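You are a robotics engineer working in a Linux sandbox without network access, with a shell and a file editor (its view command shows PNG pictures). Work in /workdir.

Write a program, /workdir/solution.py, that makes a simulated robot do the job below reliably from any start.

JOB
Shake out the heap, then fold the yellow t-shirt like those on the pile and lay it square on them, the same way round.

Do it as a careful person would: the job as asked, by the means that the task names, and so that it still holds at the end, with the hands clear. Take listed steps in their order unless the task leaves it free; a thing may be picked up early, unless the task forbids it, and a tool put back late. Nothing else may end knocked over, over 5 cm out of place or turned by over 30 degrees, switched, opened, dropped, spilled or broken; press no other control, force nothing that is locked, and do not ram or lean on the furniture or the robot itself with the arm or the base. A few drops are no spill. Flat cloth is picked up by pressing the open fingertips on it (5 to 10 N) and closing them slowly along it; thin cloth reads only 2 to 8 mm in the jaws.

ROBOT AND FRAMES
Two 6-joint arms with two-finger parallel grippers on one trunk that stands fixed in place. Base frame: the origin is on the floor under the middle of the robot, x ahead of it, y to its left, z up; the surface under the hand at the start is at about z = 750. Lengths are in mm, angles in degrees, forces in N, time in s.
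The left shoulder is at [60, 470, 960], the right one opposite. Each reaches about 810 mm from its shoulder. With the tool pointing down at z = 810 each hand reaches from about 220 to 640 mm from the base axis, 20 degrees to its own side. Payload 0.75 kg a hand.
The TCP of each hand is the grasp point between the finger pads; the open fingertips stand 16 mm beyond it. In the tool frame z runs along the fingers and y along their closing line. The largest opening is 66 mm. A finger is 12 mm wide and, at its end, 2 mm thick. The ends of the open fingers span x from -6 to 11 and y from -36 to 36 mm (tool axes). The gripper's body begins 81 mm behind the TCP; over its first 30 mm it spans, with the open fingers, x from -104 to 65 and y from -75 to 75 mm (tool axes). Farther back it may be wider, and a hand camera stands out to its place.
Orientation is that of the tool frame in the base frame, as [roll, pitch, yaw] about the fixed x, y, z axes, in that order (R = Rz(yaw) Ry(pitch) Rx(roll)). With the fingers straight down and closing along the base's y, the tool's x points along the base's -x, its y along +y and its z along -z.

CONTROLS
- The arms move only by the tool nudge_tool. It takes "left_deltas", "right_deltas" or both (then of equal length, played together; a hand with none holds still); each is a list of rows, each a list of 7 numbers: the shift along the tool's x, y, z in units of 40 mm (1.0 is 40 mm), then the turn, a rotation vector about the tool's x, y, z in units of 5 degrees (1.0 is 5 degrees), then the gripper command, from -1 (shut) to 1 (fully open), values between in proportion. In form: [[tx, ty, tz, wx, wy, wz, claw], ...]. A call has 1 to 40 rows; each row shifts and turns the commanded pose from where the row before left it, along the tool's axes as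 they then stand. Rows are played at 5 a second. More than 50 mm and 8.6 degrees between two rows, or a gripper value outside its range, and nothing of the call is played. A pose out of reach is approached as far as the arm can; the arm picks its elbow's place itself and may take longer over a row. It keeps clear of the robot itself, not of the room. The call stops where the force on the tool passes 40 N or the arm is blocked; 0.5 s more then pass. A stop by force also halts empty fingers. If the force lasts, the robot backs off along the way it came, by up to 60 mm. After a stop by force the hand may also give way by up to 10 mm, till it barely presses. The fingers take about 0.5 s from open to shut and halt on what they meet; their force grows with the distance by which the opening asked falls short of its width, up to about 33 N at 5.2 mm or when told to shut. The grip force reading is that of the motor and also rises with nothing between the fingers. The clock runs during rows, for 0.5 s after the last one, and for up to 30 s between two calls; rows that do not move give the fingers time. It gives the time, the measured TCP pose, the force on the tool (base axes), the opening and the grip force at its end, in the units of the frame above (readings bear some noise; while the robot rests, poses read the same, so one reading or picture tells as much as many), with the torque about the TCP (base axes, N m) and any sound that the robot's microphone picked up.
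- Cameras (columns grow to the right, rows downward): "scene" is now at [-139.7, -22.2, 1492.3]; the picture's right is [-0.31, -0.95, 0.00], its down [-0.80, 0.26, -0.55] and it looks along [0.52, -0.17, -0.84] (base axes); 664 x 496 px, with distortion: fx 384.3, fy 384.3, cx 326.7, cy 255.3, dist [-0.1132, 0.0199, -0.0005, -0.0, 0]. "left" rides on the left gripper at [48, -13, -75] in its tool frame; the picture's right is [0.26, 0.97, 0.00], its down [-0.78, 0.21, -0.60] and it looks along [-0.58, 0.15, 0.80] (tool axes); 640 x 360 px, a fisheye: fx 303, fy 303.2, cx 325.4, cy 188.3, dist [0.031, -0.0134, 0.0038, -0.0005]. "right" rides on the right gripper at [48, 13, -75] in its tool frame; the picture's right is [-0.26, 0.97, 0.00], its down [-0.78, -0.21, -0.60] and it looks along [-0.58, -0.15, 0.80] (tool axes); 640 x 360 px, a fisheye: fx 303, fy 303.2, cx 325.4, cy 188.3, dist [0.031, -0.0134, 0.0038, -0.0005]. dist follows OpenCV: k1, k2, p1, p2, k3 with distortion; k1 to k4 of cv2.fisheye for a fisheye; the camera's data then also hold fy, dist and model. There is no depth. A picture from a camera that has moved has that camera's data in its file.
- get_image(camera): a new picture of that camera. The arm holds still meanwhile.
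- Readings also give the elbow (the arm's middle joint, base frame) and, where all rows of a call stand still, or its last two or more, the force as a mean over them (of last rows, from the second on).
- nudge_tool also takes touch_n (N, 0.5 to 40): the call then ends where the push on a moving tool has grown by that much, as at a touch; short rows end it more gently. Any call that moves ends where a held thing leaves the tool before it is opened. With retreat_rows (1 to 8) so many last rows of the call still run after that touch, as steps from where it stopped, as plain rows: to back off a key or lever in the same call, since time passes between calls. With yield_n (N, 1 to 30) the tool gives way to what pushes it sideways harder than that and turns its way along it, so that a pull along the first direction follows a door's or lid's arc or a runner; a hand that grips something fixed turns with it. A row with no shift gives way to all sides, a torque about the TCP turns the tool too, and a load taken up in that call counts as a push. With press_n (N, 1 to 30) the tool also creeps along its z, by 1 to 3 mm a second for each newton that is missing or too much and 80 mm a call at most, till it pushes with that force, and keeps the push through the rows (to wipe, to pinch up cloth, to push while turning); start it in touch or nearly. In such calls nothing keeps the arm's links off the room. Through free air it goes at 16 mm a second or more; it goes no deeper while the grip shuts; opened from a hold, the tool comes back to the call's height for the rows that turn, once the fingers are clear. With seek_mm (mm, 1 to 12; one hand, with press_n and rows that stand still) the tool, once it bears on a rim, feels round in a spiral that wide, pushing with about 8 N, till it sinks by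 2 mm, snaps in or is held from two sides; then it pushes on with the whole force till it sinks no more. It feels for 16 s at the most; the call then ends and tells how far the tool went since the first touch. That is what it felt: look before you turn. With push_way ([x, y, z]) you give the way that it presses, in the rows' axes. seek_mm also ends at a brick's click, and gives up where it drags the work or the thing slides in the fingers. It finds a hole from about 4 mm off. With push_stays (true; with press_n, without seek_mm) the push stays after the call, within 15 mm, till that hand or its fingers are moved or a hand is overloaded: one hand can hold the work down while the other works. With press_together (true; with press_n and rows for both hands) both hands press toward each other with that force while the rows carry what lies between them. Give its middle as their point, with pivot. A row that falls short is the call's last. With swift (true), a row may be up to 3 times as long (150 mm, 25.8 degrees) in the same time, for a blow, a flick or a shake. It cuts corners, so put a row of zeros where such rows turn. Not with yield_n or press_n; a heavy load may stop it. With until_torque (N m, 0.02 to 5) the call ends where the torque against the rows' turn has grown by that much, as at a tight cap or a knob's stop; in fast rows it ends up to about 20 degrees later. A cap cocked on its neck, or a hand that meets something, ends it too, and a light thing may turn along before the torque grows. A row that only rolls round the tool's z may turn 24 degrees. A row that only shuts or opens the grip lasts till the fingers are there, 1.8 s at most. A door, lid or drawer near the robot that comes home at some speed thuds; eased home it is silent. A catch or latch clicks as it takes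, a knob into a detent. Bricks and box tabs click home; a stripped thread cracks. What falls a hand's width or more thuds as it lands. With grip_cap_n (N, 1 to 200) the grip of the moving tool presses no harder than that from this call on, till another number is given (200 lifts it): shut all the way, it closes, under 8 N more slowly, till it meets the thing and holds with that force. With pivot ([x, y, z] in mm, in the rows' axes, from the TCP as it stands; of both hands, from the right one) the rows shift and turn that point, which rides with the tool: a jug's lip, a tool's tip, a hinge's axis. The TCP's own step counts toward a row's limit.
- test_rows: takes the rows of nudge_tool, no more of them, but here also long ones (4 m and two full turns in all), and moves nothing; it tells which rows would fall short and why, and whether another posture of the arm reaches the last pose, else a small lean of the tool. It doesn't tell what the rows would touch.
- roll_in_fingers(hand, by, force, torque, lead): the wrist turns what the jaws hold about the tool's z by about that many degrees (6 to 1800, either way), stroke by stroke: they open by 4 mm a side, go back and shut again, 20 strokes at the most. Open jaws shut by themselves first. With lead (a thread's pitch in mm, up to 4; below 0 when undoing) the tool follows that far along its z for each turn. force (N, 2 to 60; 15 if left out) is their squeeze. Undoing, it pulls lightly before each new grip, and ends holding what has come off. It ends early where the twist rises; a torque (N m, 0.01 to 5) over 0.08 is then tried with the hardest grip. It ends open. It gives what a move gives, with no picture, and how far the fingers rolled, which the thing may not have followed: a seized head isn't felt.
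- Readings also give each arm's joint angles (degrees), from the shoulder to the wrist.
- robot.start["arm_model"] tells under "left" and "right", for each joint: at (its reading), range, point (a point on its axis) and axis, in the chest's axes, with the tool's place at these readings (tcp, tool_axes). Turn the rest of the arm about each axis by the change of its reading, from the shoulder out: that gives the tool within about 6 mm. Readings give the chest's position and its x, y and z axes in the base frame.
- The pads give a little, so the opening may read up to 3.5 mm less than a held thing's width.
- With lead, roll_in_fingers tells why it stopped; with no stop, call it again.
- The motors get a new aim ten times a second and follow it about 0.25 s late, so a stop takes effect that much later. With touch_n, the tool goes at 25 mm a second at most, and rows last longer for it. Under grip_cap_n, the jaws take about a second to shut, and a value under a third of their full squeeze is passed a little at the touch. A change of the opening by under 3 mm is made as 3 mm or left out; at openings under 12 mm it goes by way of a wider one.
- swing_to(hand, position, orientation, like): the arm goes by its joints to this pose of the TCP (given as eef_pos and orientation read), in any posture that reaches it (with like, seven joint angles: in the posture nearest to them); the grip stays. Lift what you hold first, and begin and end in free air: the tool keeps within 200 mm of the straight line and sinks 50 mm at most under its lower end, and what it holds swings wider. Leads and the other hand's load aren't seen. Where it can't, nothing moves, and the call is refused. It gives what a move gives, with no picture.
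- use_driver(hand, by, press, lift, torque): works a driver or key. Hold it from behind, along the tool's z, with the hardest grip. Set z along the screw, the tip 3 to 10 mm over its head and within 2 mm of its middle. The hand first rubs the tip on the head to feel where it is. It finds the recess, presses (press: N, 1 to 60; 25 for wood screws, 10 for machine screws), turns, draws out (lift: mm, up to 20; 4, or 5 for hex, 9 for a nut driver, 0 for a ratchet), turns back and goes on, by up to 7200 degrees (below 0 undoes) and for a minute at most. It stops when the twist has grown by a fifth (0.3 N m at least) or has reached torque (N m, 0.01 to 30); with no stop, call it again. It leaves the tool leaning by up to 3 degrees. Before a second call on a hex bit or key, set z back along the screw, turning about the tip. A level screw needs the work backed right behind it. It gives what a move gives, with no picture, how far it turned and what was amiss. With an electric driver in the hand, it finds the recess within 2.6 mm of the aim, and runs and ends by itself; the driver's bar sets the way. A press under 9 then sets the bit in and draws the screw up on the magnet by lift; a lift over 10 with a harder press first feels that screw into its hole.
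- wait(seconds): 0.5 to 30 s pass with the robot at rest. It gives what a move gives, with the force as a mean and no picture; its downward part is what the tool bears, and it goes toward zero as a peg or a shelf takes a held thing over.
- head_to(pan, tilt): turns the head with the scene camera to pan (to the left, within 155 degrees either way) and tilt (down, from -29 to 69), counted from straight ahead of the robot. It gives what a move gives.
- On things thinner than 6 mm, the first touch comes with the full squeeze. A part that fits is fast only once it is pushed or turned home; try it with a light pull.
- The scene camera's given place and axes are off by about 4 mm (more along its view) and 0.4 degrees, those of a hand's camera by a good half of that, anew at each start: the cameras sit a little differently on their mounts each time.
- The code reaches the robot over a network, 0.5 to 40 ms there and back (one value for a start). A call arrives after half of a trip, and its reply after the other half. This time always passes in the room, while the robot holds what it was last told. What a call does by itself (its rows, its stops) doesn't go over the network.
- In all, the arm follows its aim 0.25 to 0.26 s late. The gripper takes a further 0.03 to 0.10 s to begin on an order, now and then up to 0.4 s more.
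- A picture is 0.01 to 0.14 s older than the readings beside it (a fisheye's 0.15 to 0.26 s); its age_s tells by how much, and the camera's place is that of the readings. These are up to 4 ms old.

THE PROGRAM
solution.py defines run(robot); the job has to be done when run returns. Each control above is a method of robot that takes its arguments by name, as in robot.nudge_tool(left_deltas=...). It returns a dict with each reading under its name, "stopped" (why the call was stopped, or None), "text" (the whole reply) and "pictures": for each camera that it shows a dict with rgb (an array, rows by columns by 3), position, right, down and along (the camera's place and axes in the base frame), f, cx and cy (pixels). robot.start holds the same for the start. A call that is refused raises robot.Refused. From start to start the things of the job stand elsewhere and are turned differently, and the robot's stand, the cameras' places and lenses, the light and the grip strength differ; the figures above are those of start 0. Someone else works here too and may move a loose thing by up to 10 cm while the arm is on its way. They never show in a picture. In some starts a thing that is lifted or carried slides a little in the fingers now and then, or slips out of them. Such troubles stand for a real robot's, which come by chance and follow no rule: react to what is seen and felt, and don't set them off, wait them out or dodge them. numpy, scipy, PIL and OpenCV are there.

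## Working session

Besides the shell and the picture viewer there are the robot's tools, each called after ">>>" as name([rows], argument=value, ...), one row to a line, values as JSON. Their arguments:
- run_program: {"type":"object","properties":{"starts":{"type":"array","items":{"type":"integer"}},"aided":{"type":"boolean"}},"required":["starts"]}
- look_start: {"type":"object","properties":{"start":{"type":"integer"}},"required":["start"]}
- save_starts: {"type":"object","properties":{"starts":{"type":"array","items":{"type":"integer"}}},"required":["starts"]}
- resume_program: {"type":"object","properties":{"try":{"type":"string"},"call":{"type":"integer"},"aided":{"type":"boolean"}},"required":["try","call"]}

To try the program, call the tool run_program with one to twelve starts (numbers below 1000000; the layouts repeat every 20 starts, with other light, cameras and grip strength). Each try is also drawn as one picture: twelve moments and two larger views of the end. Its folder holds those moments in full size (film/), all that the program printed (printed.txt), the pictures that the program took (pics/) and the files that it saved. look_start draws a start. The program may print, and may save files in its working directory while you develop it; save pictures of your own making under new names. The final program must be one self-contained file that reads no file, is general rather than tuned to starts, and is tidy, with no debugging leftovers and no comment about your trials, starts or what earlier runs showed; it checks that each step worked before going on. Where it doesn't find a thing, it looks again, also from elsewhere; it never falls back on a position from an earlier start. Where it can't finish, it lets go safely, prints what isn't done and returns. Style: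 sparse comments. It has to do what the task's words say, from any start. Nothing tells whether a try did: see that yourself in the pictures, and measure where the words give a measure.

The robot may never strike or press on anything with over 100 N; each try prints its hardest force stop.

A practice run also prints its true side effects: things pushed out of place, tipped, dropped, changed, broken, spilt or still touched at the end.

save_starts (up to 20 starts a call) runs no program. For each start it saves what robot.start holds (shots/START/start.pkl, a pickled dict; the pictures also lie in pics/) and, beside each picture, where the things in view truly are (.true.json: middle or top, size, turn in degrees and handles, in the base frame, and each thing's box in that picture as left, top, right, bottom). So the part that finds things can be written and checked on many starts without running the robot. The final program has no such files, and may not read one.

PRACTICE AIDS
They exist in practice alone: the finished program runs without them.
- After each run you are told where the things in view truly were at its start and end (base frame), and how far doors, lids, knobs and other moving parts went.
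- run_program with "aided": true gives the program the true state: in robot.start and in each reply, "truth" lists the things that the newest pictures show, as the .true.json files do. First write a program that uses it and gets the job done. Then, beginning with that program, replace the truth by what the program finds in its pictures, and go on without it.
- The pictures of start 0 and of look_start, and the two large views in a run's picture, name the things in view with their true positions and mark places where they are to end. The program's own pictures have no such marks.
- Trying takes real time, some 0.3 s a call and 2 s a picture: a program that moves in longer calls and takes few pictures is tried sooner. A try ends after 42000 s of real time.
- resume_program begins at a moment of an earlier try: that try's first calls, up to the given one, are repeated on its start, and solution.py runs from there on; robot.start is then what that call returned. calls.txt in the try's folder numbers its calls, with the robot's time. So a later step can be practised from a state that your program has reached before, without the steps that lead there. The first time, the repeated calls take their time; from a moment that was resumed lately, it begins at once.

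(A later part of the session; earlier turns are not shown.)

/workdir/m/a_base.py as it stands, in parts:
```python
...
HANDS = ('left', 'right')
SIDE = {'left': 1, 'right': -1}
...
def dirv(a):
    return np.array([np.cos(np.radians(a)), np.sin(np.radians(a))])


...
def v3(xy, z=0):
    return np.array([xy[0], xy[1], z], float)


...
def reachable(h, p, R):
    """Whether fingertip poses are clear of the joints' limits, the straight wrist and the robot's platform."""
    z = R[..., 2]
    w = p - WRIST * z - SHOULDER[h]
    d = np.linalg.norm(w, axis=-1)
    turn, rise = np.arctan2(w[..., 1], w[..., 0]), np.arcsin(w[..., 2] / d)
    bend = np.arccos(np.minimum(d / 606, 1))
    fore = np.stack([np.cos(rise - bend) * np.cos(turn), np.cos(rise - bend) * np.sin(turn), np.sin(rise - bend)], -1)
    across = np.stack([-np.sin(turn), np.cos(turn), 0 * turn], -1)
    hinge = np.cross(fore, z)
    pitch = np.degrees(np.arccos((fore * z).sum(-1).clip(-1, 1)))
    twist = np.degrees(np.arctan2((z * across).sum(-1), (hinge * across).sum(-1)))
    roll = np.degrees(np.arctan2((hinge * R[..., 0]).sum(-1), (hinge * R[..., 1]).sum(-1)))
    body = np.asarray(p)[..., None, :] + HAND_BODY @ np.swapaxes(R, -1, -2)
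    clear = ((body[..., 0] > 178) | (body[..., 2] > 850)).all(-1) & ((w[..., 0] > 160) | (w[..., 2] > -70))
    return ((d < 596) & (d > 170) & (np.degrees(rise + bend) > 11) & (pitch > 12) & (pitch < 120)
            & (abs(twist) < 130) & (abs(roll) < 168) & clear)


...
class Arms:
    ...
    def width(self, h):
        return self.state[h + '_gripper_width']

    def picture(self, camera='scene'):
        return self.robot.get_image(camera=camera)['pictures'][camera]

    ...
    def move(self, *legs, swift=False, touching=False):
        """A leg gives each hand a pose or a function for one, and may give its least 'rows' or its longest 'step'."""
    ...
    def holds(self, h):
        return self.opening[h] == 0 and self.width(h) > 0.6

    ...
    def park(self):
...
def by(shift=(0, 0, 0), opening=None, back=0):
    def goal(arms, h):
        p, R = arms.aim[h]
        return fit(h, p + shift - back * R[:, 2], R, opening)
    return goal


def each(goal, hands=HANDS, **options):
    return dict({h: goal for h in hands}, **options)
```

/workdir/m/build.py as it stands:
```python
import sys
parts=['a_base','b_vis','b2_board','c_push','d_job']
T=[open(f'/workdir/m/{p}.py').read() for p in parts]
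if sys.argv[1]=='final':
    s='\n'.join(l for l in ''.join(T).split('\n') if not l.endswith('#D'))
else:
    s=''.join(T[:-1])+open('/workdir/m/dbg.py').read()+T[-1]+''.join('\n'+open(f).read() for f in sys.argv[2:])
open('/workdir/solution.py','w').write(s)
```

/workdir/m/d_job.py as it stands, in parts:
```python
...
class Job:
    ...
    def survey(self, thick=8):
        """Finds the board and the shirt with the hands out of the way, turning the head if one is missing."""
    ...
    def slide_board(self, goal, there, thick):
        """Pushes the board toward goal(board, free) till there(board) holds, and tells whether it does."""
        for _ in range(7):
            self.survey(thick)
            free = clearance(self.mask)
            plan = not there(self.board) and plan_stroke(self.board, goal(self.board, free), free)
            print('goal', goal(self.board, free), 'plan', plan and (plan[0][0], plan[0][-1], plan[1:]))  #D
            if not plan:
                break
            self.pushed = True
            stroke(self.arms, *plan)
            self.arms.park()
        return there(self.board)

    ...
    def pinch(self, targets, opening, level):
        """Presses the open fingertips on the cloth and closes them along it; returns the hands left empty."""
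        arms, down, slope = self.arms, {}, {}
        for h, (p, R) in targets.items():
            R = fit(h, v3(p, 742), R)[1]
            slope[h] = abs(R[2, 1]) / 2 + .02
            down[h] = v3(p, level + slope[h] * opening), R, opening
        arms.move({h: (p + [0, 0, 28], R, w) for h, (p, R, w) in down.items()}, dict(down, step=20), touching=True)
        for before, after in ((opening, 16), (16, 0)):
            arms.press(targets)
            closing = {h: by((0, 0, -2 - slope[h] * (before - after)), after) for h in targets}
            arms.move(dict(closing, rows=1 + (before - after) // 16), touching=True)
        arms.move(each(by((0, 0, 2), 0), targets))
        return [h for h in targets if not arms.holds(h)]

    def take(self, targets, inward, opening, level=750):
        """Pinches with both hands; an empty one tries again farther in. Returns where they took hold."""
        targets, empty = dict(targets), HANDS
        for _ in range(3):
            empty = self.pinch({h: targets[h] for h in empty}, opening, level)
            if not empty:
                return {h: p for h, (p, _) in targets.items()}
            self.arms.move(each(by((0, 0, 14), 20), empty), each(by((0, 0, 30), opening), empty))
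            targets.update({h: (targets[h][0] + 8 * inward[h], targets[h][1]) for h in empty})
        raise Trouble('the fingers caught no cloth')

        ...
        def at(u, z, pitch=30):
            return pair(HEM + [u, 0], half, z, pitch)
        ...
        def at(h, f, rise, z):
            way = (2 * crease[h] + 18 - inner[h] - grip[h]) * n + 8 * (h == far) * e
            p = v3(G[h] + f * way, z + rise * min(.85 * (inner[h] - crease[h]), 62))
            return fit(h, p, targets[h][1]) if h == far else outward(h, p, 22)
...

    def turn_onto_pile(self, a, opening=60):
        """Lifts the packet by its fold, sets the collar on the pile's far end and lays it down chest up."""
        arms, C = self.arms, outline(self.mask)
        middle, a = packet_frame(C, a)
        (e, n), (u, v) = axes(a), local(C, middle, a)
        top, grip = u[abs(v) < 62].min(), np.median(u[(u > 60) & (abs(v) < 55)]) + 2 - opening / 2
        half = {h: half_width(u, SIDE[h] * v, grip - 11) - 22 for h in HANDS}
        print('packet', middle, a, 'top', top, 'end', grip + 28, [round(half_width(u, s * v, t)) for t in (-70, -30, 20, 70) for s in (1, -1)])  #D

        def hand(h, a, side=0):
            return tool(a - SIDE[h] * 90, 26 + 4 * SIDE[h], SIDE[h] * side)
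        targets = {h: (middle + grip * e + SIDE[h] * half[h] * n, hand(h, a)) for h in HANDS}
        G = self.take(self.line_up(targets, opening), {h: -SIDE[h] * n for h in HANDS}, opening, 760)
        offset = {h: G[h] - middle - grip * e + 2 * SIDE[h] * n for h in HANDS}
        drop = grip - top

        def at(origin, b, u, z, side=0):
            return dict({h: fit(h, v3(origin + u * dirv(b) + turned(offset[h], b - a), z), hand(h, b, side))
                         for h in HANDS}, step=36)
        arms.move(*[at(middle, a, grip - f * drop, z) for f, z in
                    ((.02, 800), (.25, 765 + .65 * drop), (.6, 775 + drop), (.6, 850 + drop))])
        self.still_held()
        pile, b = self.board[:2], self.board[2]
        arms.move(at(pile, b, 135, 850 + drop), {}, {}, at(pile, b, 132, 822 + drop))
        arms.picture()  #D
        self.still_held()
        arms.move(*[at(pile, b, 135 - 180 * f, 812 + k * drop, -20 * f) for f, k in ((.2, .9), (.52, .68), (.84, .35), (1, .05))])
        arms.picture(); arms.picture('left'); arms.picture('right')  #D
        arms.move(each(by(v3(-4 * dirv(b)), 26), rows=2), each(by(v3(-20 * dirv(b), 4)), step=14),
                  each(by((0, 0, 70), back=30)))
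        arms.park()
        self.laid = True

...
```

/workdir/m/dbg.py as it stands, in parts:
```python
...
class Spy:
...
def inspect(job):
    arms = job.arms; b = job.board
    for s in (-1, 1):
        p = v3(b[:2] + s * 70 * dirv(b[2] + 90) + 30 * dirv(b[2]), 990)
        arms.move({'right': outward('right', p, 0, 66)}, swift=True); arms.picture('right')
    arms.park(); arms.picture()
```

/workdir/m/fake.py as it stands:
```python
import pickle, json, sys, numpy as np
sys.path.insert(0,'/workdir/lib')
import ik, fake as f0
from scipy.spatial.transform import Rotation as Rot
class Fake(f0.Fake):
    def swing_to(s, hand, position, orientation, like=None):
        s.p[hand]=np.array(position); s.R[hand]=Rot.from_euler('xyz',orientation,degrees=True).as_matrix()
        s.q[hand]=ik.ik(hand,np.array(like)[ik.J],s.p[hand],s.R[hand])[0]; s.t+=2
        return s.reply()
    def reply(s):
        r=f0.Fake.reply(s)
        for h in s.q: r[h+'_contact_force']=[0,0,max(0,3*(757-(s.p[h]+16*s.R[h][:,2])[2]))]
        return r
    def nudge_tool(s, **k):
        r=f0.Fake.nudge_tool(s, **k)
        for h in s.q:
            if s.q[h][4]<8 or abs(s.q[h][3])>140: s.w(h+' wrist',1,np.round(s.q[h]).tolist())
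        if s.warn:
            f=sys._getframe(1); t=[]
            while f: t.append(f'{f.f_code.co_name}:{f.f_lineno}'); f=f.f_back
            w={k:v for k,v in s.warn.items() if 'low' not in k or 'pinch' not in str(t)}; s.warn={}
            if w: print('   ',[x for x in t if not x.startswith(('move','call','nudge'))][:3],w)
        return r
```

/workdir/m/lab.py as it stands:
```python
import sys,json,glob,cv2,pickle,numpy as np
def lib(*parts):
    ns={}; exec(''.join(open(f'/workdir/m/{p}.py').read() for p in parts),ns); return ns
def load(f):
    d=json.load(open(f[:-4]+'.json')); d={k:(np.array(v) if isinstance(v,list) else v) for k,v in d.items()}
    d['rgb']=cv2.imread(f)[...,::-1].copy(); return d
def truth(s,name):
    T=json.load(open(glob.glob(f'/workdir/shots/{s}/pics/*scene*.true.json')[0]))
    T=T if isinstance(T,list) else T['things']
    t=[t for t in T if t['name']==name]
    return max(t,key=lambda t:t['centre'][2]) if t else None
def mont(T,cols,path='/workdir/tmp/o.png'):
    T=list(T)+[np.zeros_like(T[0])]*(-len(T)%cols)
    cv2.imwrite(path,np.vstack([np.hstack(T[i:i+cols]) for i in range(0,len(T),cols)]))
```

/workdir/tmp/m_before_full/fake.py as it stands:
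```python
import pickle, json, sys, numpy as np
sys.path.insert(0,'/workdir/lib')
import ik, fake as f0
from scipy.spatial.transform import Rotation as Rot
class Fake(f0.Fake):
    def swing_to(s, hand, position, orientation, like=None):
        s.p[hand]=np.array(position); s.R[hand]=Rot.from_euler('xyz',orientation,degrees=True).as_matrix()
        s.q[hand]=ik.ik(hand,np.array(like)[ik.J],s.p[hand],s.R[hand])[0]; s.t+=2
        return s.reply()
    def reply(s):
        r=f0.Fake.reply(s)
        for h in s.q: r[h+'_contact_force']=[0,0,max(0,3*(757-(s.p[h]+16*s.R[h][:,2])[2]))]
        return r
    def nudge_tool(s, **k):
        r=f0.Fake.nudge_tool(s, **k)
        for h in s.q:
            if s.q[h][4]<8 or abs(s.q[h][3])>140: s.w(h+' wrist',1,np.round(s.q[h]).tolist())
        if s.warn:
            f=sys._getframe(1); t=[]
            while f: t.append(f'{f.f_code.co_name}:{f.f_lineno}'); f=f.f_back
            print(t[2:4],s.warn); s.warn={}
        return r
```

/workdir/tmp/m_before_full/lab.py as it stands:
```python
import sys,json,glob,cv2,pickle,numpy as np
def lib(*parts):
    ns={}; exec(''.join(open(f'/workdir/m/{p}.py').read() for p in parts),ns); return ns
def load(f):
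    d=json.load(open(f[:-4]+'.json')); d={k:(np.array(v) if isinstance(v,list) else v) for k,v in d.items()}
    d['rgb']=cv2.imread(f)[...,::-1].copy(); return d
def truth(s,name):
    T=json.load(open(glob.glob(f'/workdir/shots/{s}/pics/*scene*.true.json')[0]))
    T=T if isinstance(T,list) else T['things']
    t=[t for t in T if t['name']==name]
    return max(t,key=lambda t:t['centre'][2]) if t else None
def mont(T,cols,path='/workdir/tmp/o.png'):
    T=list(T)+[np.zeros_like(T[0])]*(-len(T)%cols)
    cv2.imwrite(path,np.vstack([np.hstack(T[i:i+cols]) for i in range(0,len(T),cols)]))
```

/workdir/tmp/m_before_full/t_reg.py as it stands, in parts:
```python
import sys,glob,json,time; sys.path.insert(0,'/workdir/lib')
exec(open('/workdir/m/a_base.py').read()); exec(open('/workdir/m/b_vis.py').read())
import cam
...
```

View /workdir/tmp/o.png

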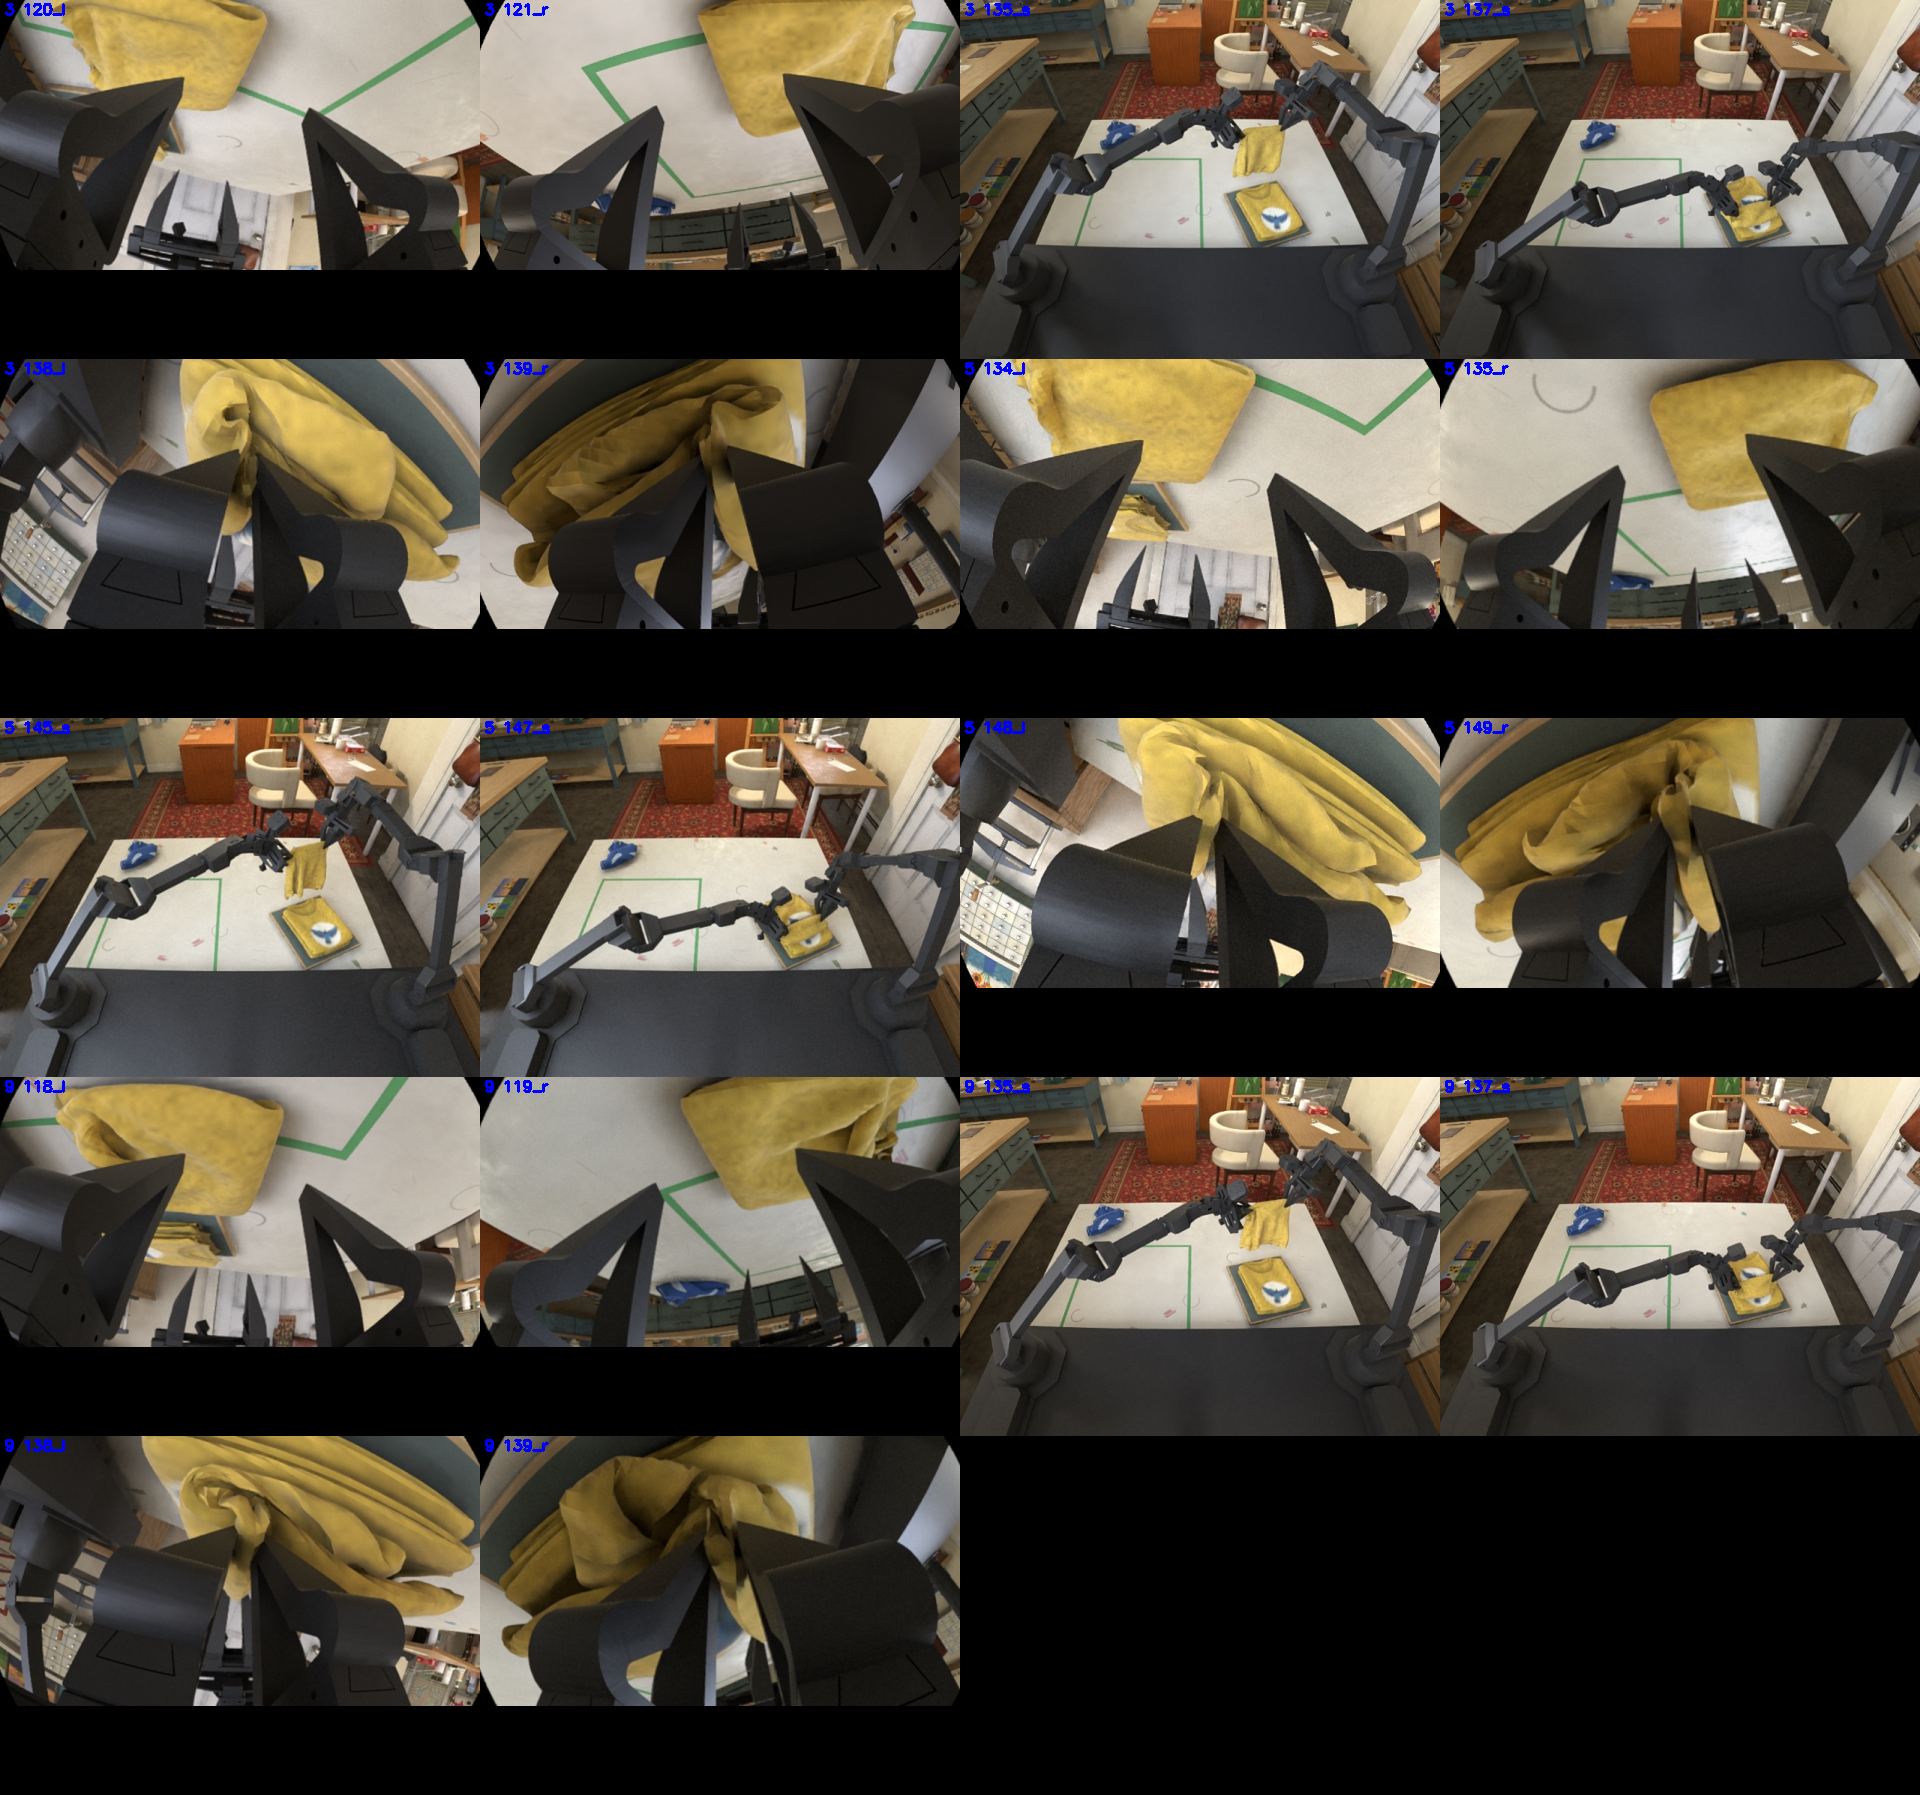

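```bash
cd /workdir; python3 - <<'E'
import re
s=open('m/d_job.py').read()
old=s[s.index("        arms.move(*[at(pile, b, 135 - 180 * f"):s.index("        arms.park()\n        self.laid = True")]
new='''        end = 112 - (drop - 22)
        arms.move(*[at(pile, b, 135 + f * (end - 135), 818 + k * drop, 48 * f)
                    for f, k in ((.18, .88), (.48, .66), (.8, .33), (1, .03))])
        arms.picture(); arms.picture('left'); arms.picture('right')  #D
        arms.move(each(by(opening=22), rows=2), each(by(v3(-40 * dirv(b), 6)), step=16), each(by((0, 0, 70), back=20)))
'''
s=s.replace(old,new); open('m/d_job.py','w').write(s)
E
cat > m/r_t5.py <<'E'
def run(robot):
    robot = Spy(robot)
    job = Job(robot)
    job.arms.adrift.update(HANDS); job.arms.park()
    job.survey(24)
    job.turn_onto_pile(0)
    job.survey(24)
    inspect(job)
E
python3 m/build.py dev; python3 m/dry.py 0 3 12 5| grep -v platform; python3 m/build.py dev m/r_t5.py; grep -n "" runs/023_start3/log.txt | sed -n 1,12p
```

```text
   stroke 4 right 14 [ 400. -417.   -9.] -> [ 384. -284.] 24 left 761
   stroke 4 right 14 [ 384. -284.   24.] -> [ 399. -423.] -6 left 968
0 time 130 cpu 1 []
   stroke 4 right 14 [ 419. -434.   29.] -> [ 373. -253.] 19 left 744
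   stroke 4 right 14 [ 373. -253.   19.] -> [ 425. -442.] 30 left 916
3 time 129 cpu 1 []
   stroke 0 right 14 [ 418. -234.   27.] -> [ 433. -366.] 17 left 876
   stroke 4 right 14 [ 433. -366.   17.] -> [ 383. -275.] 21 left 761
   stroke 4 right 14 [ 383. -275.   21.] -> [ 375. -205.] 24 left 693
   stroke 4 right 14 [ 375. -205.   24.] -> [ 414. -251.] 28 left 740
12 time 150 cpu 1 []
   stroke 0 right 14 [ 435. -306.   -3.] -> [ 427. -332.] 9 left 866
   stroke 4 right 14 [ 427. -332.    9.] -> [ 415. -364.] 8 left 890
   stroke 4 right 14 [ 415. -364.    8.] -> [ 380. -289.] 23 left 767
    ['turn_onto_pile:945', 'do:961', 'run:970'] {'right short': (193, (10, [348, -389, 834], [-12, 9, 154, 102, 46, -175]))}
   stroke 4 right 14 [ 380. -289.   23.] -> [ 410. -349.] 3 left 888
   stroke 4 right 14 [ 410. -349.    3.] -> [ 424. -311.] -3 left 881
5 time 161 cpu 1 []
1:#1 swing_to park dt 1 09:51 clock 103.8 stop None
2:    l [290, 501, 1026] lag [-6, -3, 2] F [6, 2, 2] w 46.2 q [0, 88, -18]
3:#2 swing_to park dt 1 09:51 clock 104.5 stop None
4:    r [288, -499, 1023] lag [-1, 0, 1] F [1, 2, -3] w 45.9 q [0, 88, -17]
5:#3 nudge_tool park dt 1 09:51 clock 105.2 stop None
6:    l [290, 501, 1026] lag [0, 1, -4] F [6, 2, 2] w 46.2 q [0, 88, -18]
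7:    r [288, -499, 1023] lag [-2, 1, -7] F [1, 1, -1] w 45.9 q [0, 88, -17]
8:#4 get_image look<turn_over.s dt 1 09:51 clock None stop None
9:    T [[277, 7, 765], [294, -37, 761], [380, -92, 763], [377, 50, 766]] [264.0, -23.0, 752.0] 0.3 790.0
10:packet [374.5 -16.6] 3.0 top -119.5 end 108.3 hw [86.9 92.9]
11:#5 nudge_tool line_up<turn_over dt 5 09:52 clock 108.4 stop None
12:    l [452, 86, 837] lag [-1, 3, -5] F [2, -1, 2] w 59.2 q [32, 46, -71]
```

>>> resume_program(try="014_start3", call=69, aided=true)

```text
start 3: the program crashed; ended at 126 s after 21 calls; force stops 0; side effects: pile board was pushed out of place; shirt pile is still touched; bird shirt is still touched; picture: runs/026_start3/film.png
truly, at the start (base frame, mm): t-shirt middle [410.0, -9.0, 780.0], its own corners (two of the hem, then the upper outer ends) [[392.0, -28.0, 762.0], [416.0, -27.0, 751.0], [502.0, -63.0, 751.0], [343.0, 70.0, 766.0]], the middle of its top edge [448.0, 31.0, 752.0], 21% lying open; folded t-shirt middle [420.0, -435.0, 793.0], turned -60.0 degrees; folded t-shirt middle [420.0, -437.0, 772.0], turned -62.0 degrees; shirt board middle [419.0, -434.0, 756.0], turned -61.0 degrees
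truly, at the end (base frame, mm): t-shirt middle [374.0, -291.0, 819.0], its own corners (two of the hem, then the upper outer ends) [[431.0, -213.0, 810.0], [433.0, -337.0, 808.0], [365.0, -357.0, 819.0], [462.0, -224.0, 804.0]], the middle of its top edge [494.0, -330.0, 790.0], 29% lying open; folded t-shirt middle [372.0, -276.0, 792.0], turned -82.0 degrees; folded t-shirt middle [375.0, -269.0, 772.0], turned -84.0 degrees; shirt board middle [372.0, -274.0, 756.0], turned -83.0 degrees
Traceback (most recent call last):
  File "solution.py", line 981, in run
    job.turn_onto_pile(0)
    ~~~~~~~~~~~~~~~~~~^^^
  File "solution.py", line 948, in turn_onto_pile
    arms.move(each(by(opening=22), rows=2), each(by(v3(-40 * dirv(b), 6)), step=16), each(by((0, 0, 70), back=20)))
    ~~~~~~~~~^^^^^^^^^^^^^^^^^^^^^^^^^^^^^^^^^^^^^^^^^^^^^^^^^^^^^^^^^^^^^^^^^^^^^^^^^^^^^^^^^^^^^^^^^^^^^^^^^^^^^^
  File "solution.py", line 178, in move
    raise Trouble(stop)
<run_path>.Trouble: a move fell short
```

```bash
cd /workdir; tail -32 runs/026_start3/log.txt | cut -c1-330; python3 m/pic.py 2 800 '026_3:turn_onto_pile:2,3,4,5'
```

```text
    r [456, -82, 760] lag [-1, 1, 1] F [2, 0, 7] w 59.2 q [20, 43, -67]
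#10 nudge_tool press<pinch<take dt 9 11:51 clock 111.4 stop None
    l [446, 54, 755] lag [0, 2, -1] F [-6, 5, 10] w 59.2 q [32, 37, -70]
    r [457, -82, 760] lag [0, 2, 3] F [0, 0, 9] w 59.2 q [20, 43, -68]
#11 nudge_tool pinch<take<turn_onto_pile dt 24 11:51 clock 113.2 stop None
    l [444, 51, 754] lag [-2, -1, 1] F [-5, 5, 12] w 14.4 q [32, 36, -70]
    r [458, -80, 758] lag [2, 3, 6] F [0, 0, 11] w 16.6 q [20, 41, -68]
#12 nudge_tool pinch<take<turn_onto_pile dt 27 11:52 clock 114.6 stop None
    l [446, 50, 754] lag [-1, -2, 4] F [-3, 4, 12] w 3.0 q [32, 36, -71]
    r [458, -80, 758] lag [1, 3, 8] F [-5, -4, 13] w 8.9 q [20, 41, -68]
#13 nudge_tool pinch<take<turn_onto_pile dt 9 11:52 clock 115.3 stop None
    l [446, 50, 754] lag [-1, -2, 2] F [-2, 1, 10] w 3.0 q [32, 36, -71]
    r [458, -80, 758] lag [1, 3, 6] F [-3, -2, 11] w 8.9 q [20, 41, -68]
#14 nudge_tool turn_onto_pile dt 41 11:53 clock 118.5 stop None
    l [328, 48, 1033] lag [3, 1, -21] F [1, -1, -4] w 3.0 q [19, 66, -41]
    r [334, -92, 1033] lag [-1, -2, -21] F [0, -1, -5] w 8.5 q [16, 76, -48]
#15 nudge_tool turn_onto_pile dt 32 11:53 clock 121.4 stop None
    l [495, -189, 1015] lag [2, 1, -11] F [0, 0, 1] w 3.0 q [43, 19, -71]
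    r [512, -324, 1013] lag [0, 2, -13] F [13, 3, 2] w 8.5 q [22, 92, -88]
#16 get_image turn_onto_pile.s dt 1 11:53 clock None stop None
    T [[503, -187, 868], [502, -297, 859], [499, -327, 947], [502, -190, 858]] [538.0, -279.0, 819.0] 0.1 1046.0
#17 nudge_tool turn_onto_pile dt 37 11:54 clock 124.2 stop None
    l [292, -208, 813] lag [0, 6, -11] F [-2, 13, 5] w 3.0 q [-43, 48, 8]
    r [313, -352, 826] lag [1, -2, 1] F [1, 0, 4] w 8.1 q [86, 16, -174]
#18 get_image turn_onto_pile.s dt 1 11:54 clock None stop None
    T [[431, -213, 810], [432, -337, 809], [365, -357, 818], [462, -224, 805]] [493.0, -329.0, 792.0] 0.3 849.0
#19 get_image turn_onto_pile.l dt 2 11:54 clock None stop None
#20 get_image turn_onto_pile.r dt 1 11:54 clock None stop None
#21 nudge_tool turn_onto_pile dt 25 11:54 clock 125.9 stop None
    TEXT left hand out of reach, approached as far as the arm can: row 3 (row 3: the arm would meet the robot's body; short by 9.0 mm and 2.0 degrees)
    l [292, -208, 811] lag [49, 2, -104] F [0, 8, 3] w 21.8 q [-42, 48, 8]
    r [299, -355, 822] lag [33, 7, -96] F [6, 1, -3] w 21.8 q [70, 16, -157]
```

View /workdir/tmp/o.png

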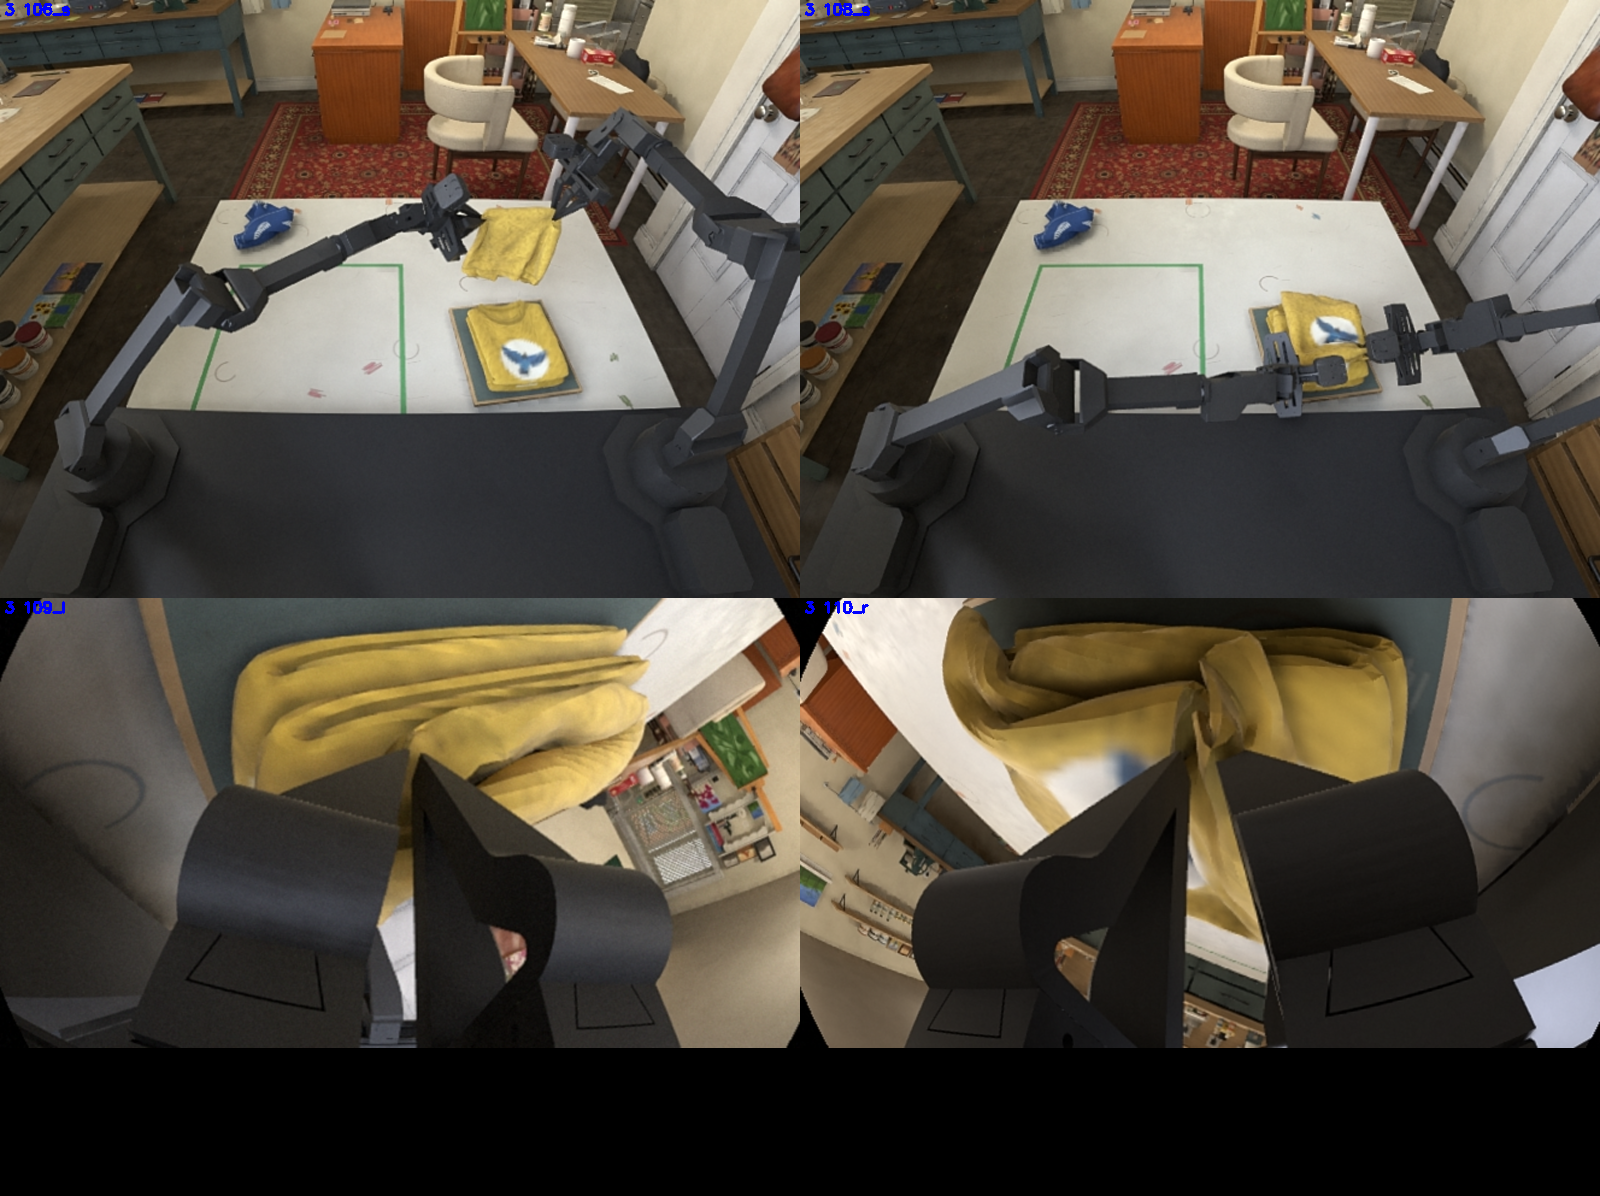

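```bash
cd /workdir; for s in 0 1 3 5 9 15 19; do echo "== $s"; sed -n '/^packet/,/park<turn/p' runs/025_start$s/log.txt | grep -v "^#\|^    T" | awk 'NR==1||/align/{print} /^    [lr]/{a[n++]=$0} END{for(i=2;i<4;i++)print a[i]; for(i=n-10;i<n-6;i++)print a[i]}'; done; sed -n '/def turn_over/,/^def [a-s]/p' m/x11.py | head -70; grep -n "turn_over" -A40 runs/023_start3/solution.py | sed -n 1,60p
```

```text
== 0
packet [404.6   6. ] 8.1 top -123.1 end 109.1 [94, 93, 96, 95, 93, 94, 89, 89]
   align left [-0.3  0.3  0.8 -2.1  1.5  0.7]
   align right [-2.3 -2.8  0.8  2.   2.2  1.4]
    l [476, 82, 767] lag [0, -1, 4] F [-6, 5, 4] w 60.6 q [33, 36, -70]
    r [495, -47, 764] lag [-2, -1, 1] F [-7, -5, 2] w 60.5 q [19, 59, -68]
    l [480, 78, 756] lag [8, -9, 17] F [-2, 2, 10] w 6.2 q [37, 33, -75]
    r [498, -42, 755] lag [4, 7, 14] F [0, 0, 10] w 7.7 q [20, 56, -70]
    l [353, 72, 1045] lag [-2, 4, -9] F [2, -1, -5] w 5.1 q [19, 64, -40]
    r [375, -64, 1045] lag [-1, 1, -9] F [0, -1, -5] w 7.4 q [17, 84, -53]
== 1
packet [405.3   8. ] 5.6 top -117.7 end 111.7 [82, 80, 90, 90, 89, 90, 87, 86]
   align left [-1.3  4.4  0.1  0.7  1.2 -0.8]
   align right [-3.6 -5.6  0.2 -0.7  1.8  2.6]
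    l [478, 83, 757] lag [-6, 6, -4] F [-8, 6, 8] w 60.0 q [38, 38, -77]
    r [498, -47, 757] lag [0, -5, -6] F [-10, -8, 8] w 60.0 q [22, 56, -68]
    l [482, 77, 757] lag [-1, -1, 1] F [-5, 4, 10] w 7.2 q [39, 38, -78]
    r [498, -42, 755] lag [1, 1, 3] F [-10, -9, 11] w 7.7 q [22, 54, -69]
    l [363, 67, 1029] lag [0, 0, -22] F [1, 0, -5] w 7.0 q [20, 66, -44]
    r [381, -59, 1033] lag [2, -3, -19] F [-2, -3, -4] w 7.4 q [17, 83, -50]
== 3
packet [414.7  14.1] 7.6 top -121.8 end 113.9 [82, 74, 81, 84, 86, 86, 87, 86]
   align left [ 5.8 -1.4  1.2 -3.3 -0.4  1.5]
   align right [ 4.8  2.1  2.2  3.7  4.6 -2.1]
    l [484, 89, 765] lag [-1, -2, 4] F [-8, 5, 4] w 60.7 q [31, 40, -69]
    r [506, -38, 770] lag [3, 1, 6] F [0, -1, 2] w 59.6 q [15, 59, -65]
    l [487, 83, 756] lag [5, -12, 19] F [-5, 4, 14] w 7.0 q [34, 38, -72]
    r [507, -35, 758] lag [7, 8, 17] F [-9, -8, 11] w 7.4 q [16, 56, -66]
    l [360, 75, 1046] lag [-2, -1, -11] F [0, -2, -5] w 6.7 q [20, 66, -42]
    r [380, -56, 1051] lag [0, 2, -6] F [-5, -3, -4] w 7.4 q [18, 85, -52]
== 5
packet [398.8  -4.9] 2.0 top -118.3 end 110.2 [83, 86, 94, 94, 92, 92, 89, 90]
   align left [-8.6 -4.3  0.3 -2.   2.4 -0.4]
   align right [-4.8 -8.1  0.2  1.2  2.1  2.2]
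    l [486, 69, 766] lag [-1, 0, 3] F [-10, 8, 6] w 59.7 q [32, 42, -74]
    r [486, -60, 763] lag [-2, 1, 1] F [-9, -6, 4] w 60.0 q [20, 52, -65]
    l [490, 65, 763] lag [4, -5, 12] F [0, 0, 9] w 8.0 q [33, 40, -75]
    r [490, -56, 760] lag [4, 7, 11] F [1, 2, 8] w 8.7 q [21, 49, -66]
    l [363, 66, 1037] lag [-3, -1, -13] F [0, 0, -5] w 7.6 q [21, 68, -48]
    r [368, -66, 1035] lag [0, 1, -15] F [1, 3, -4] w 8.4 q [16, 79, -48]
== 9
packet [407.   -3.9] 0.0 top -118.2 end 111.0 [76, 69, 86, 81, 86, 84, 84, 84]
   align left [-10.4   7.4  -1.2   3.4   1.7  -3.5]
   align right [-4.2 -0.7  0.9  2.9  2.6 -1.7]
    l [501, 51, 768] lag [1, 0, 5] F [-10, 7, 6] w 59.0 q [39, 45, -81]
    r [494, -66, 765] lag [0, 0, 3] F [-7, -6, 3] w 60.7 q [17, 52, -61]
    l [507, 47, 764] lag [9, -6, 19] F [0, 0, 10] w 8.4 q [41, 42, -83]
    r [496, -60, 756] lag [5, 8, 15] F [-2, -1, 8] w 8.8 q [18, 48, -63]
    l [376, 51, 1041] lag [-4, -2, -11] F [1, -1, -4] w 7.7 q [22, 70, -49]
    r [370, -67, 1039] lag [-3, 0, -12] F [2, 2, -6] w 8.6 q [15, 78, -45]
== 15
packet [396.4  11.5] -0.8 top -120.8 end 113.5 [83, 80, 92, 90, 92, 93, 88, 90]
   align left [ 0.2  4.1  1.6 -1.4  6.9 -0.7]
   align right [-4.8 -6.2  0.9  2.3  3.2  0.3]
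    l [484, 70, 771] lag [2, -1, 6] F [-1, 1, 4] w 59.5 q [33, 37, -80]
    r [485, -53, 765] lag [-1, -1, 3] F [-9, -8, 3] w 60.4 q [17, 50, -59]
    l [487, 68, 762] lag [7, -7, 18] F [0, 0, 12] w 8.4 q [36, 34, -83]
    r [487, -46, 758] lag [4, 9, 16] F [-1, 0, 11] w 7.0 q [18, 46, -61]
    l [355, 75, 1046] lag [-4, 0, -10] F [0, -2, -4] w 8.1 q [23, 70, -52]
    r [358, -48, 1046] lag [-5, 4, -10] F [0, 1, -5] w 6.8 q [14, 79, -42]
== 19
packet [414.6 -12.7] 12.7 top -126.8 end 112.7 [92, 78, 92, 92, 105, 97, 94, 95]
   align left [ 3.1  2.6  1.1 -2.   2.4  0.2]
   align right [ 5.4  3.2  1.3  3.3  0.2 -1.6]
    l [478, 72, 769] lag [-1, -1, 7] F [-6, 6, 5] w 59.0 q [32, 33, -64]
    r [510, -69, 761] lag [2, 0, -1] F [-10, -7, 3] w 59.2 q [19, 66, -73]
    r [507, -63, 747] lag [6, 2, 15] F [-17, -15, 17] w 2.5 q [20, 64, -74]
    r [507, -63, 747] lag [6, 2, 13] F [-14, -12, 14] w 2.3 q [20, 64, -74]
    l [353, 51, 1052] lag [-2, 3, -10] F [1, 0, -5] w 7.7 q [16, 65, -32]
    r [386, -90, 1052] lag [3, 1, -10] F [-2, -3, -4] w 1.8 q [19, 86, -61]
    def turn_over(self, w=60, h='right'):
        arms = self.arms
        C = self.look(24); pc, pa = self.pile[:2], self.pile[2]
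        c, a = packet_frame(C, 0); e, n = axes(a); u, v = local(C, c, a)
        top, end = u[abs(v) < 62].min(), np.median(u[(u > 60) & (abs(v) < 55)]) - 4
        print('packet', c, a, 'top', top, 'end', end)
        def hand(yaw, side=0):
            return tool(yaw - SIDE[h] * 90, 0, SIDE[h] * side)
        grip = end - w / 2 + 6
        T = self.line_up({h: (c + grip * e, hand(a))}, w)
        if self.pinch(T, w): raise Trouble('empty')
        arms.picture(h)
        L = grip - top
        def at(m, yaw, z, side=0):
            return {h: fit(h, v3(m, z), hand(yaw, side)), 'step': 36}
        m = c + grip * e
        arms.move(at(m - 5 * e, a, 800), at(m - .25 * L * e, a, 765 + .65 * L), at(m - .6 * L * e, a, 775 + L), at(m - .6 * L * e, a, 850 + L))
        arms.picture(); arms.picture(h)
        pe = dirv(pa); foot = pc + 145 * pe
        arms.move(at(foot, pa, 850 + L), {}, {}, at(foot - 5 * pe, pa, 822 + L))
        arms.picture(); arms.picture(h)
        way = [(.25, .9), (.55, .68), (.85, .35), (1, .05)]
        arms.move(*[at(foot - f * 195 * pe, pa, 812 + k * L, -20 * f) for f, k in way])
        arms.picture(); arms.picture(h)
        arms.move({h: by(v3(-4 * pe), 26), 'rows': 2}, {h: by(v3(-20 * pe, 8)), 'step': 14}, {h: by((0, 0, 70), back=30)})
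        arms.park()
        arms.picture()
        for s in (-1, 1):
            p = v3(pc + s * 60 * dirv(pa + 90) + 90 * pe, 930)
            arms.move({h: outward(h, p, 10, 66)}, swift=True); arms.picture(h)
        arms.park()

def run(robot):
606:    def turn_over(self, w=60, inset=22):
607-        arms = self.arms
608-        C = self.look(24); pc, pa = self.pile[:2], self.pile[2]
609-        c, a = packet_frame(C, 0); e, n = axes(a); u, v = local(C, c, a)
610-        top, end = u[abs(v) < 62].min(), np.median(u[(u > 60) & (abs(v) < 55)]) - 4
611-        hw = {h: half_width(u, SIDE[h] * v, end - 35) for h in HANDS}
612-        print('packet', c, a, 'top', top, 'end', end, 'hw', np.array(list(hw.values())))
613-        pitch = {'left': 30, 'right': 22}
614-        def hand(h, yaw, side=0):
615-            return tool(yaw - SIDE[h] * 90, pitch[h], SIDE[h] * side)
616-        grip = end - w / 2 + 6
617-        T = self.line_up({h: (c + grip * e + SIDE[h] * (hw[h] - inset) * n, hand(h, a, 0)) for h in HANDS}, w)
618-        if self.pinch(T, w): raise Trouble('empty')
619-        arms.picture('left'); arms.picture('right')
620-        V = {h: (T[h][0] - c) @ n for h in HANDS}
621-        L = grip - top
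622-        def at(m, yaw, z, side=0):
623-            return dict({h: fit(h, v3(m + (V[h] + SIDE[h] * 2) * dirv(yaw + 90), z), hand(h, yaw, side)) for h in HANDS}, step=36)
624-        m = c + grip * e
625-        arms.move(at(m - 5 * e, a, 800), at(m - .25 * L * e, a, 765 + .65 * L), at(m - .6 * L * e, a, 775 + L), at(m - .6 * L * e, a, 850 + L))
626-        arms.picture(); arms.picture('left')
627-        pe = dirv(pa); foot = pc + 100 * pe
628-        arms.move(at(foot, pa, 850 + L), {}, {}, at(foot - 5 * pe, pa, 822 + L))
629-        arms.picture(); arms.picture('left')
630-        way = [(.25, .9), (.55, .68), (.85, .35), (1, .05)]
631-        arms.move(*[at(foot - f * 195 * pe, pa, 812 + k * L, -20 * f) for f, k in way])
632-        arms.picture(); arms.picture('left'); arms.picture('right')
633-        arms.move(each(by(v3(-4 * pe), 26), rows=2), each(by(v3(-20 * pe, 4)), step=14), each(by((0, 0, 70), back=30)))
634-        arms.park()
635-        arms.picture()
636-        for h in HANDS:
637-            p = v3(pc + SIDE[h] * 130 * dirv(pa + 90), 900)
638-            arms.move({h: outward(h, p, 30, 66)}, swift=True); arms.picture(h); arms.park()
639-
640-def run(robot):
641-    job = Job(Spy(robot)); job.arms.adrift.update(HANDS); job.arms.park()
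642:    job.turn_over()
```

```bash
cd /workdir; python3 - <<'E'
s=open('m/d_job.py').read()
old=s[s.index("        end = 112 - (drop - 22)"):s.index("        arms.park()\n        self.laid = True")]
new='''        end = 124 - drop
        arms.move(*[at(pile, b, 135 + f * (end - 135), 818 + k * drop, 26 * f)
                    for f, k in ((.18, .88), (.48, .66), (.78, .33), (.94, .08), (1, .03))])
        arms.picture(); arms.picture('left'); arms.picture('right')  #D
        arms.move(each(by(opening=26), rows=2), dict(at(pile, b, end - 55, 830, 8), step=14), at(pile, b, end - 60, 900))
'''
s=s.replace(old,new)
s=s.replace('''    def take(self, targets, inward, opening, level=750):
        """Pinches with both hands; an empty one tries again farther in. Returns where they took hold."""
        targets, empty = dict(targets), HANDS
        for _ in range(3):
            empty = self.pinch({h: targets[h] for h in empty}, opening, level)
''','''    def take(self, targets, inward, opening, level=750, least=.6):
        """Pinches with both hands; one that caught too little tries again farther in. Returns where they took hold."""
        targets, empty = dict(targets), HANDS
        for _ in range(3):
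            self.pinch({h: targets[h] for h in empty}, opening, level)
            empty = [h for h in empty if self.arms.width(h) <= least]
''')
s=s.replace('''        arms.move(each(by((0, 0, 2), 0), targets))
        return [h for h in targets if not arms.holds(h)]
''','''        arms.move(each(by((0, 0, 2), 0), targets))
''').replace("closes them along it; returns the hands left empty.","closes them along it.")
s=s.replace("{h: -SIDE[h] * n for h in HANDS}, opening, 760)","each(.7 * e), opening, 760, 4.8)")
s=s.replace("+ 2 - opening / 2","+ 6 - opening / 2").replace("def turn_onto_pile(self, a, opening=60)","def turn_onto_pile(self, a, opening=64)")
s=s.replace("        offset = {h: G[h] - middle - grip * e + 2 * SIDE[h] * n for h in HANDS}\n","        offset = {h: ((G[h] - middle) @ n + 2 * SIDE[h]) * n for h in HANDS}\n")
open('m/d_job.py','w').write(s)
s=open('m/a_base.py').read()
s=s.replace("((body[..., 0] > 178) | (body[..., 2] > 850))","((body[..., 0] > 188) | (body[..., 2] > 860))")
open('m/a_base.py','w').write(s)
E
python3 m/build.py dev; python3 m/dry.py 0 3 12 5| grep -v platform; python3 m/build.py dev m/r_t5.py; grep -h "out of reach" runs/02*/log.txt | cut -c1-250 | head
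```

```text
   stroke 4 right 14 [ 400. -417.   -9.] -> [ 384. -284.] 24 left 761
0 time 121 cpu 1 ['Not done: the fingers caught no cloth', 'run', 'do', 'turn_onto_pile', 'take']
   stroke 4 right 14 [ 419. -434.   29.] -> [ 373. -253.] 19 left 744
3 time 119 cpu 1 ['Not done: the fingers caught no cloth', 'run', 'do', 'turn_onto_pile', 'take']
   stroke 0 right 14 [ 418. -234.   27.] -> [ 433. -366.] 17 left 876
   stroke 4 right 14 [ 433. -366.   17.] -> [ 383. -275.] 21 left 761
12 time 131 cpu 2 ['Not done: the fingers caught no cloth', 'run', 'do', 'turn_onto_pile', 'take']
   stroke 0 right 14 [ 435. -306.   -3.] -> [ 427. -332.] 9 left 866
   stroke 4 right 14 [ 427. -332.    9.] -> [ 415. -364.] 8 left 890
   stroke 4 right 14 [ 415. -364.    8.] -> [ 380. -289.] 23 left 767
5 time 141 cpu 2 ['Not done: the fingers caught no cloth', 'run', 'do', 'turn_onto_pile', 'take']
Trying again: a place is out of reach
    raise Trouble('a place is out of reach')
<run_path>.Trouble: a place is out of reach
Trying again: a place is out of reach
    raise Trouble('a place is out of reach')
<run_path>.Trouble: a place is out of reach
Trying again: a place is out of reach
    raise Trouble('a place is out of reach')
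<run_path>.Trouble: a place is out of reach
Trying again: a place is out of reach
```

>>> resume_program(try="014_start3", call=69, aided=true)

```text
start 3: the program ran to its end; ended at 132 s after 30 calls; force stops 0; side effects: pile board was pushed out of place; picture: runs/027_start3/film.png
truly, at the start (base frame, mm): t-shirt middle [410.0, -9.0, 780.0], its own corners (two of the hem, then the upper outer ends) [[392.0, -28.0, 762.0], [416.0, -27.0, 751.0], [502.0, -63.0, 751.0], [343.0, 70.0, 766.0]], the middle of its top edge [448.0, 31.0, 752.0], 21% lying open; folded t-shirt middle [420.0, -435.0, 793.0], turned -60.0 degrees; folded t-shirt middle [420.0, -437.0, 772.0], turned -62.0 degrees; shirt board middle [419.0, -434.0, 756.0], turned -61.0 degrees
truly, at the end (base frame, mm): t-shirt middle [351.0, -280.0, 818.0], its own corners (two of the hem, then the upper outer ends) [[421.0, -222.0, 817.0], [433.0, -331.0, 809.0], [375.0, -341.0, 825.0], [351.0, -204.0, 815.0]], the middle of its top edge [475.0, -256.0, 805.0], 29% lying open; folded t-shirt middle [369.0, -274.0, 793.0], turned -81.0 degrees; folded t-shirt middle [375.0, -269.0, 772.0], turned -84.0 degrees; shirt board middle [372.0, -274.0, 756.0], turned -83.0 degrees
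```

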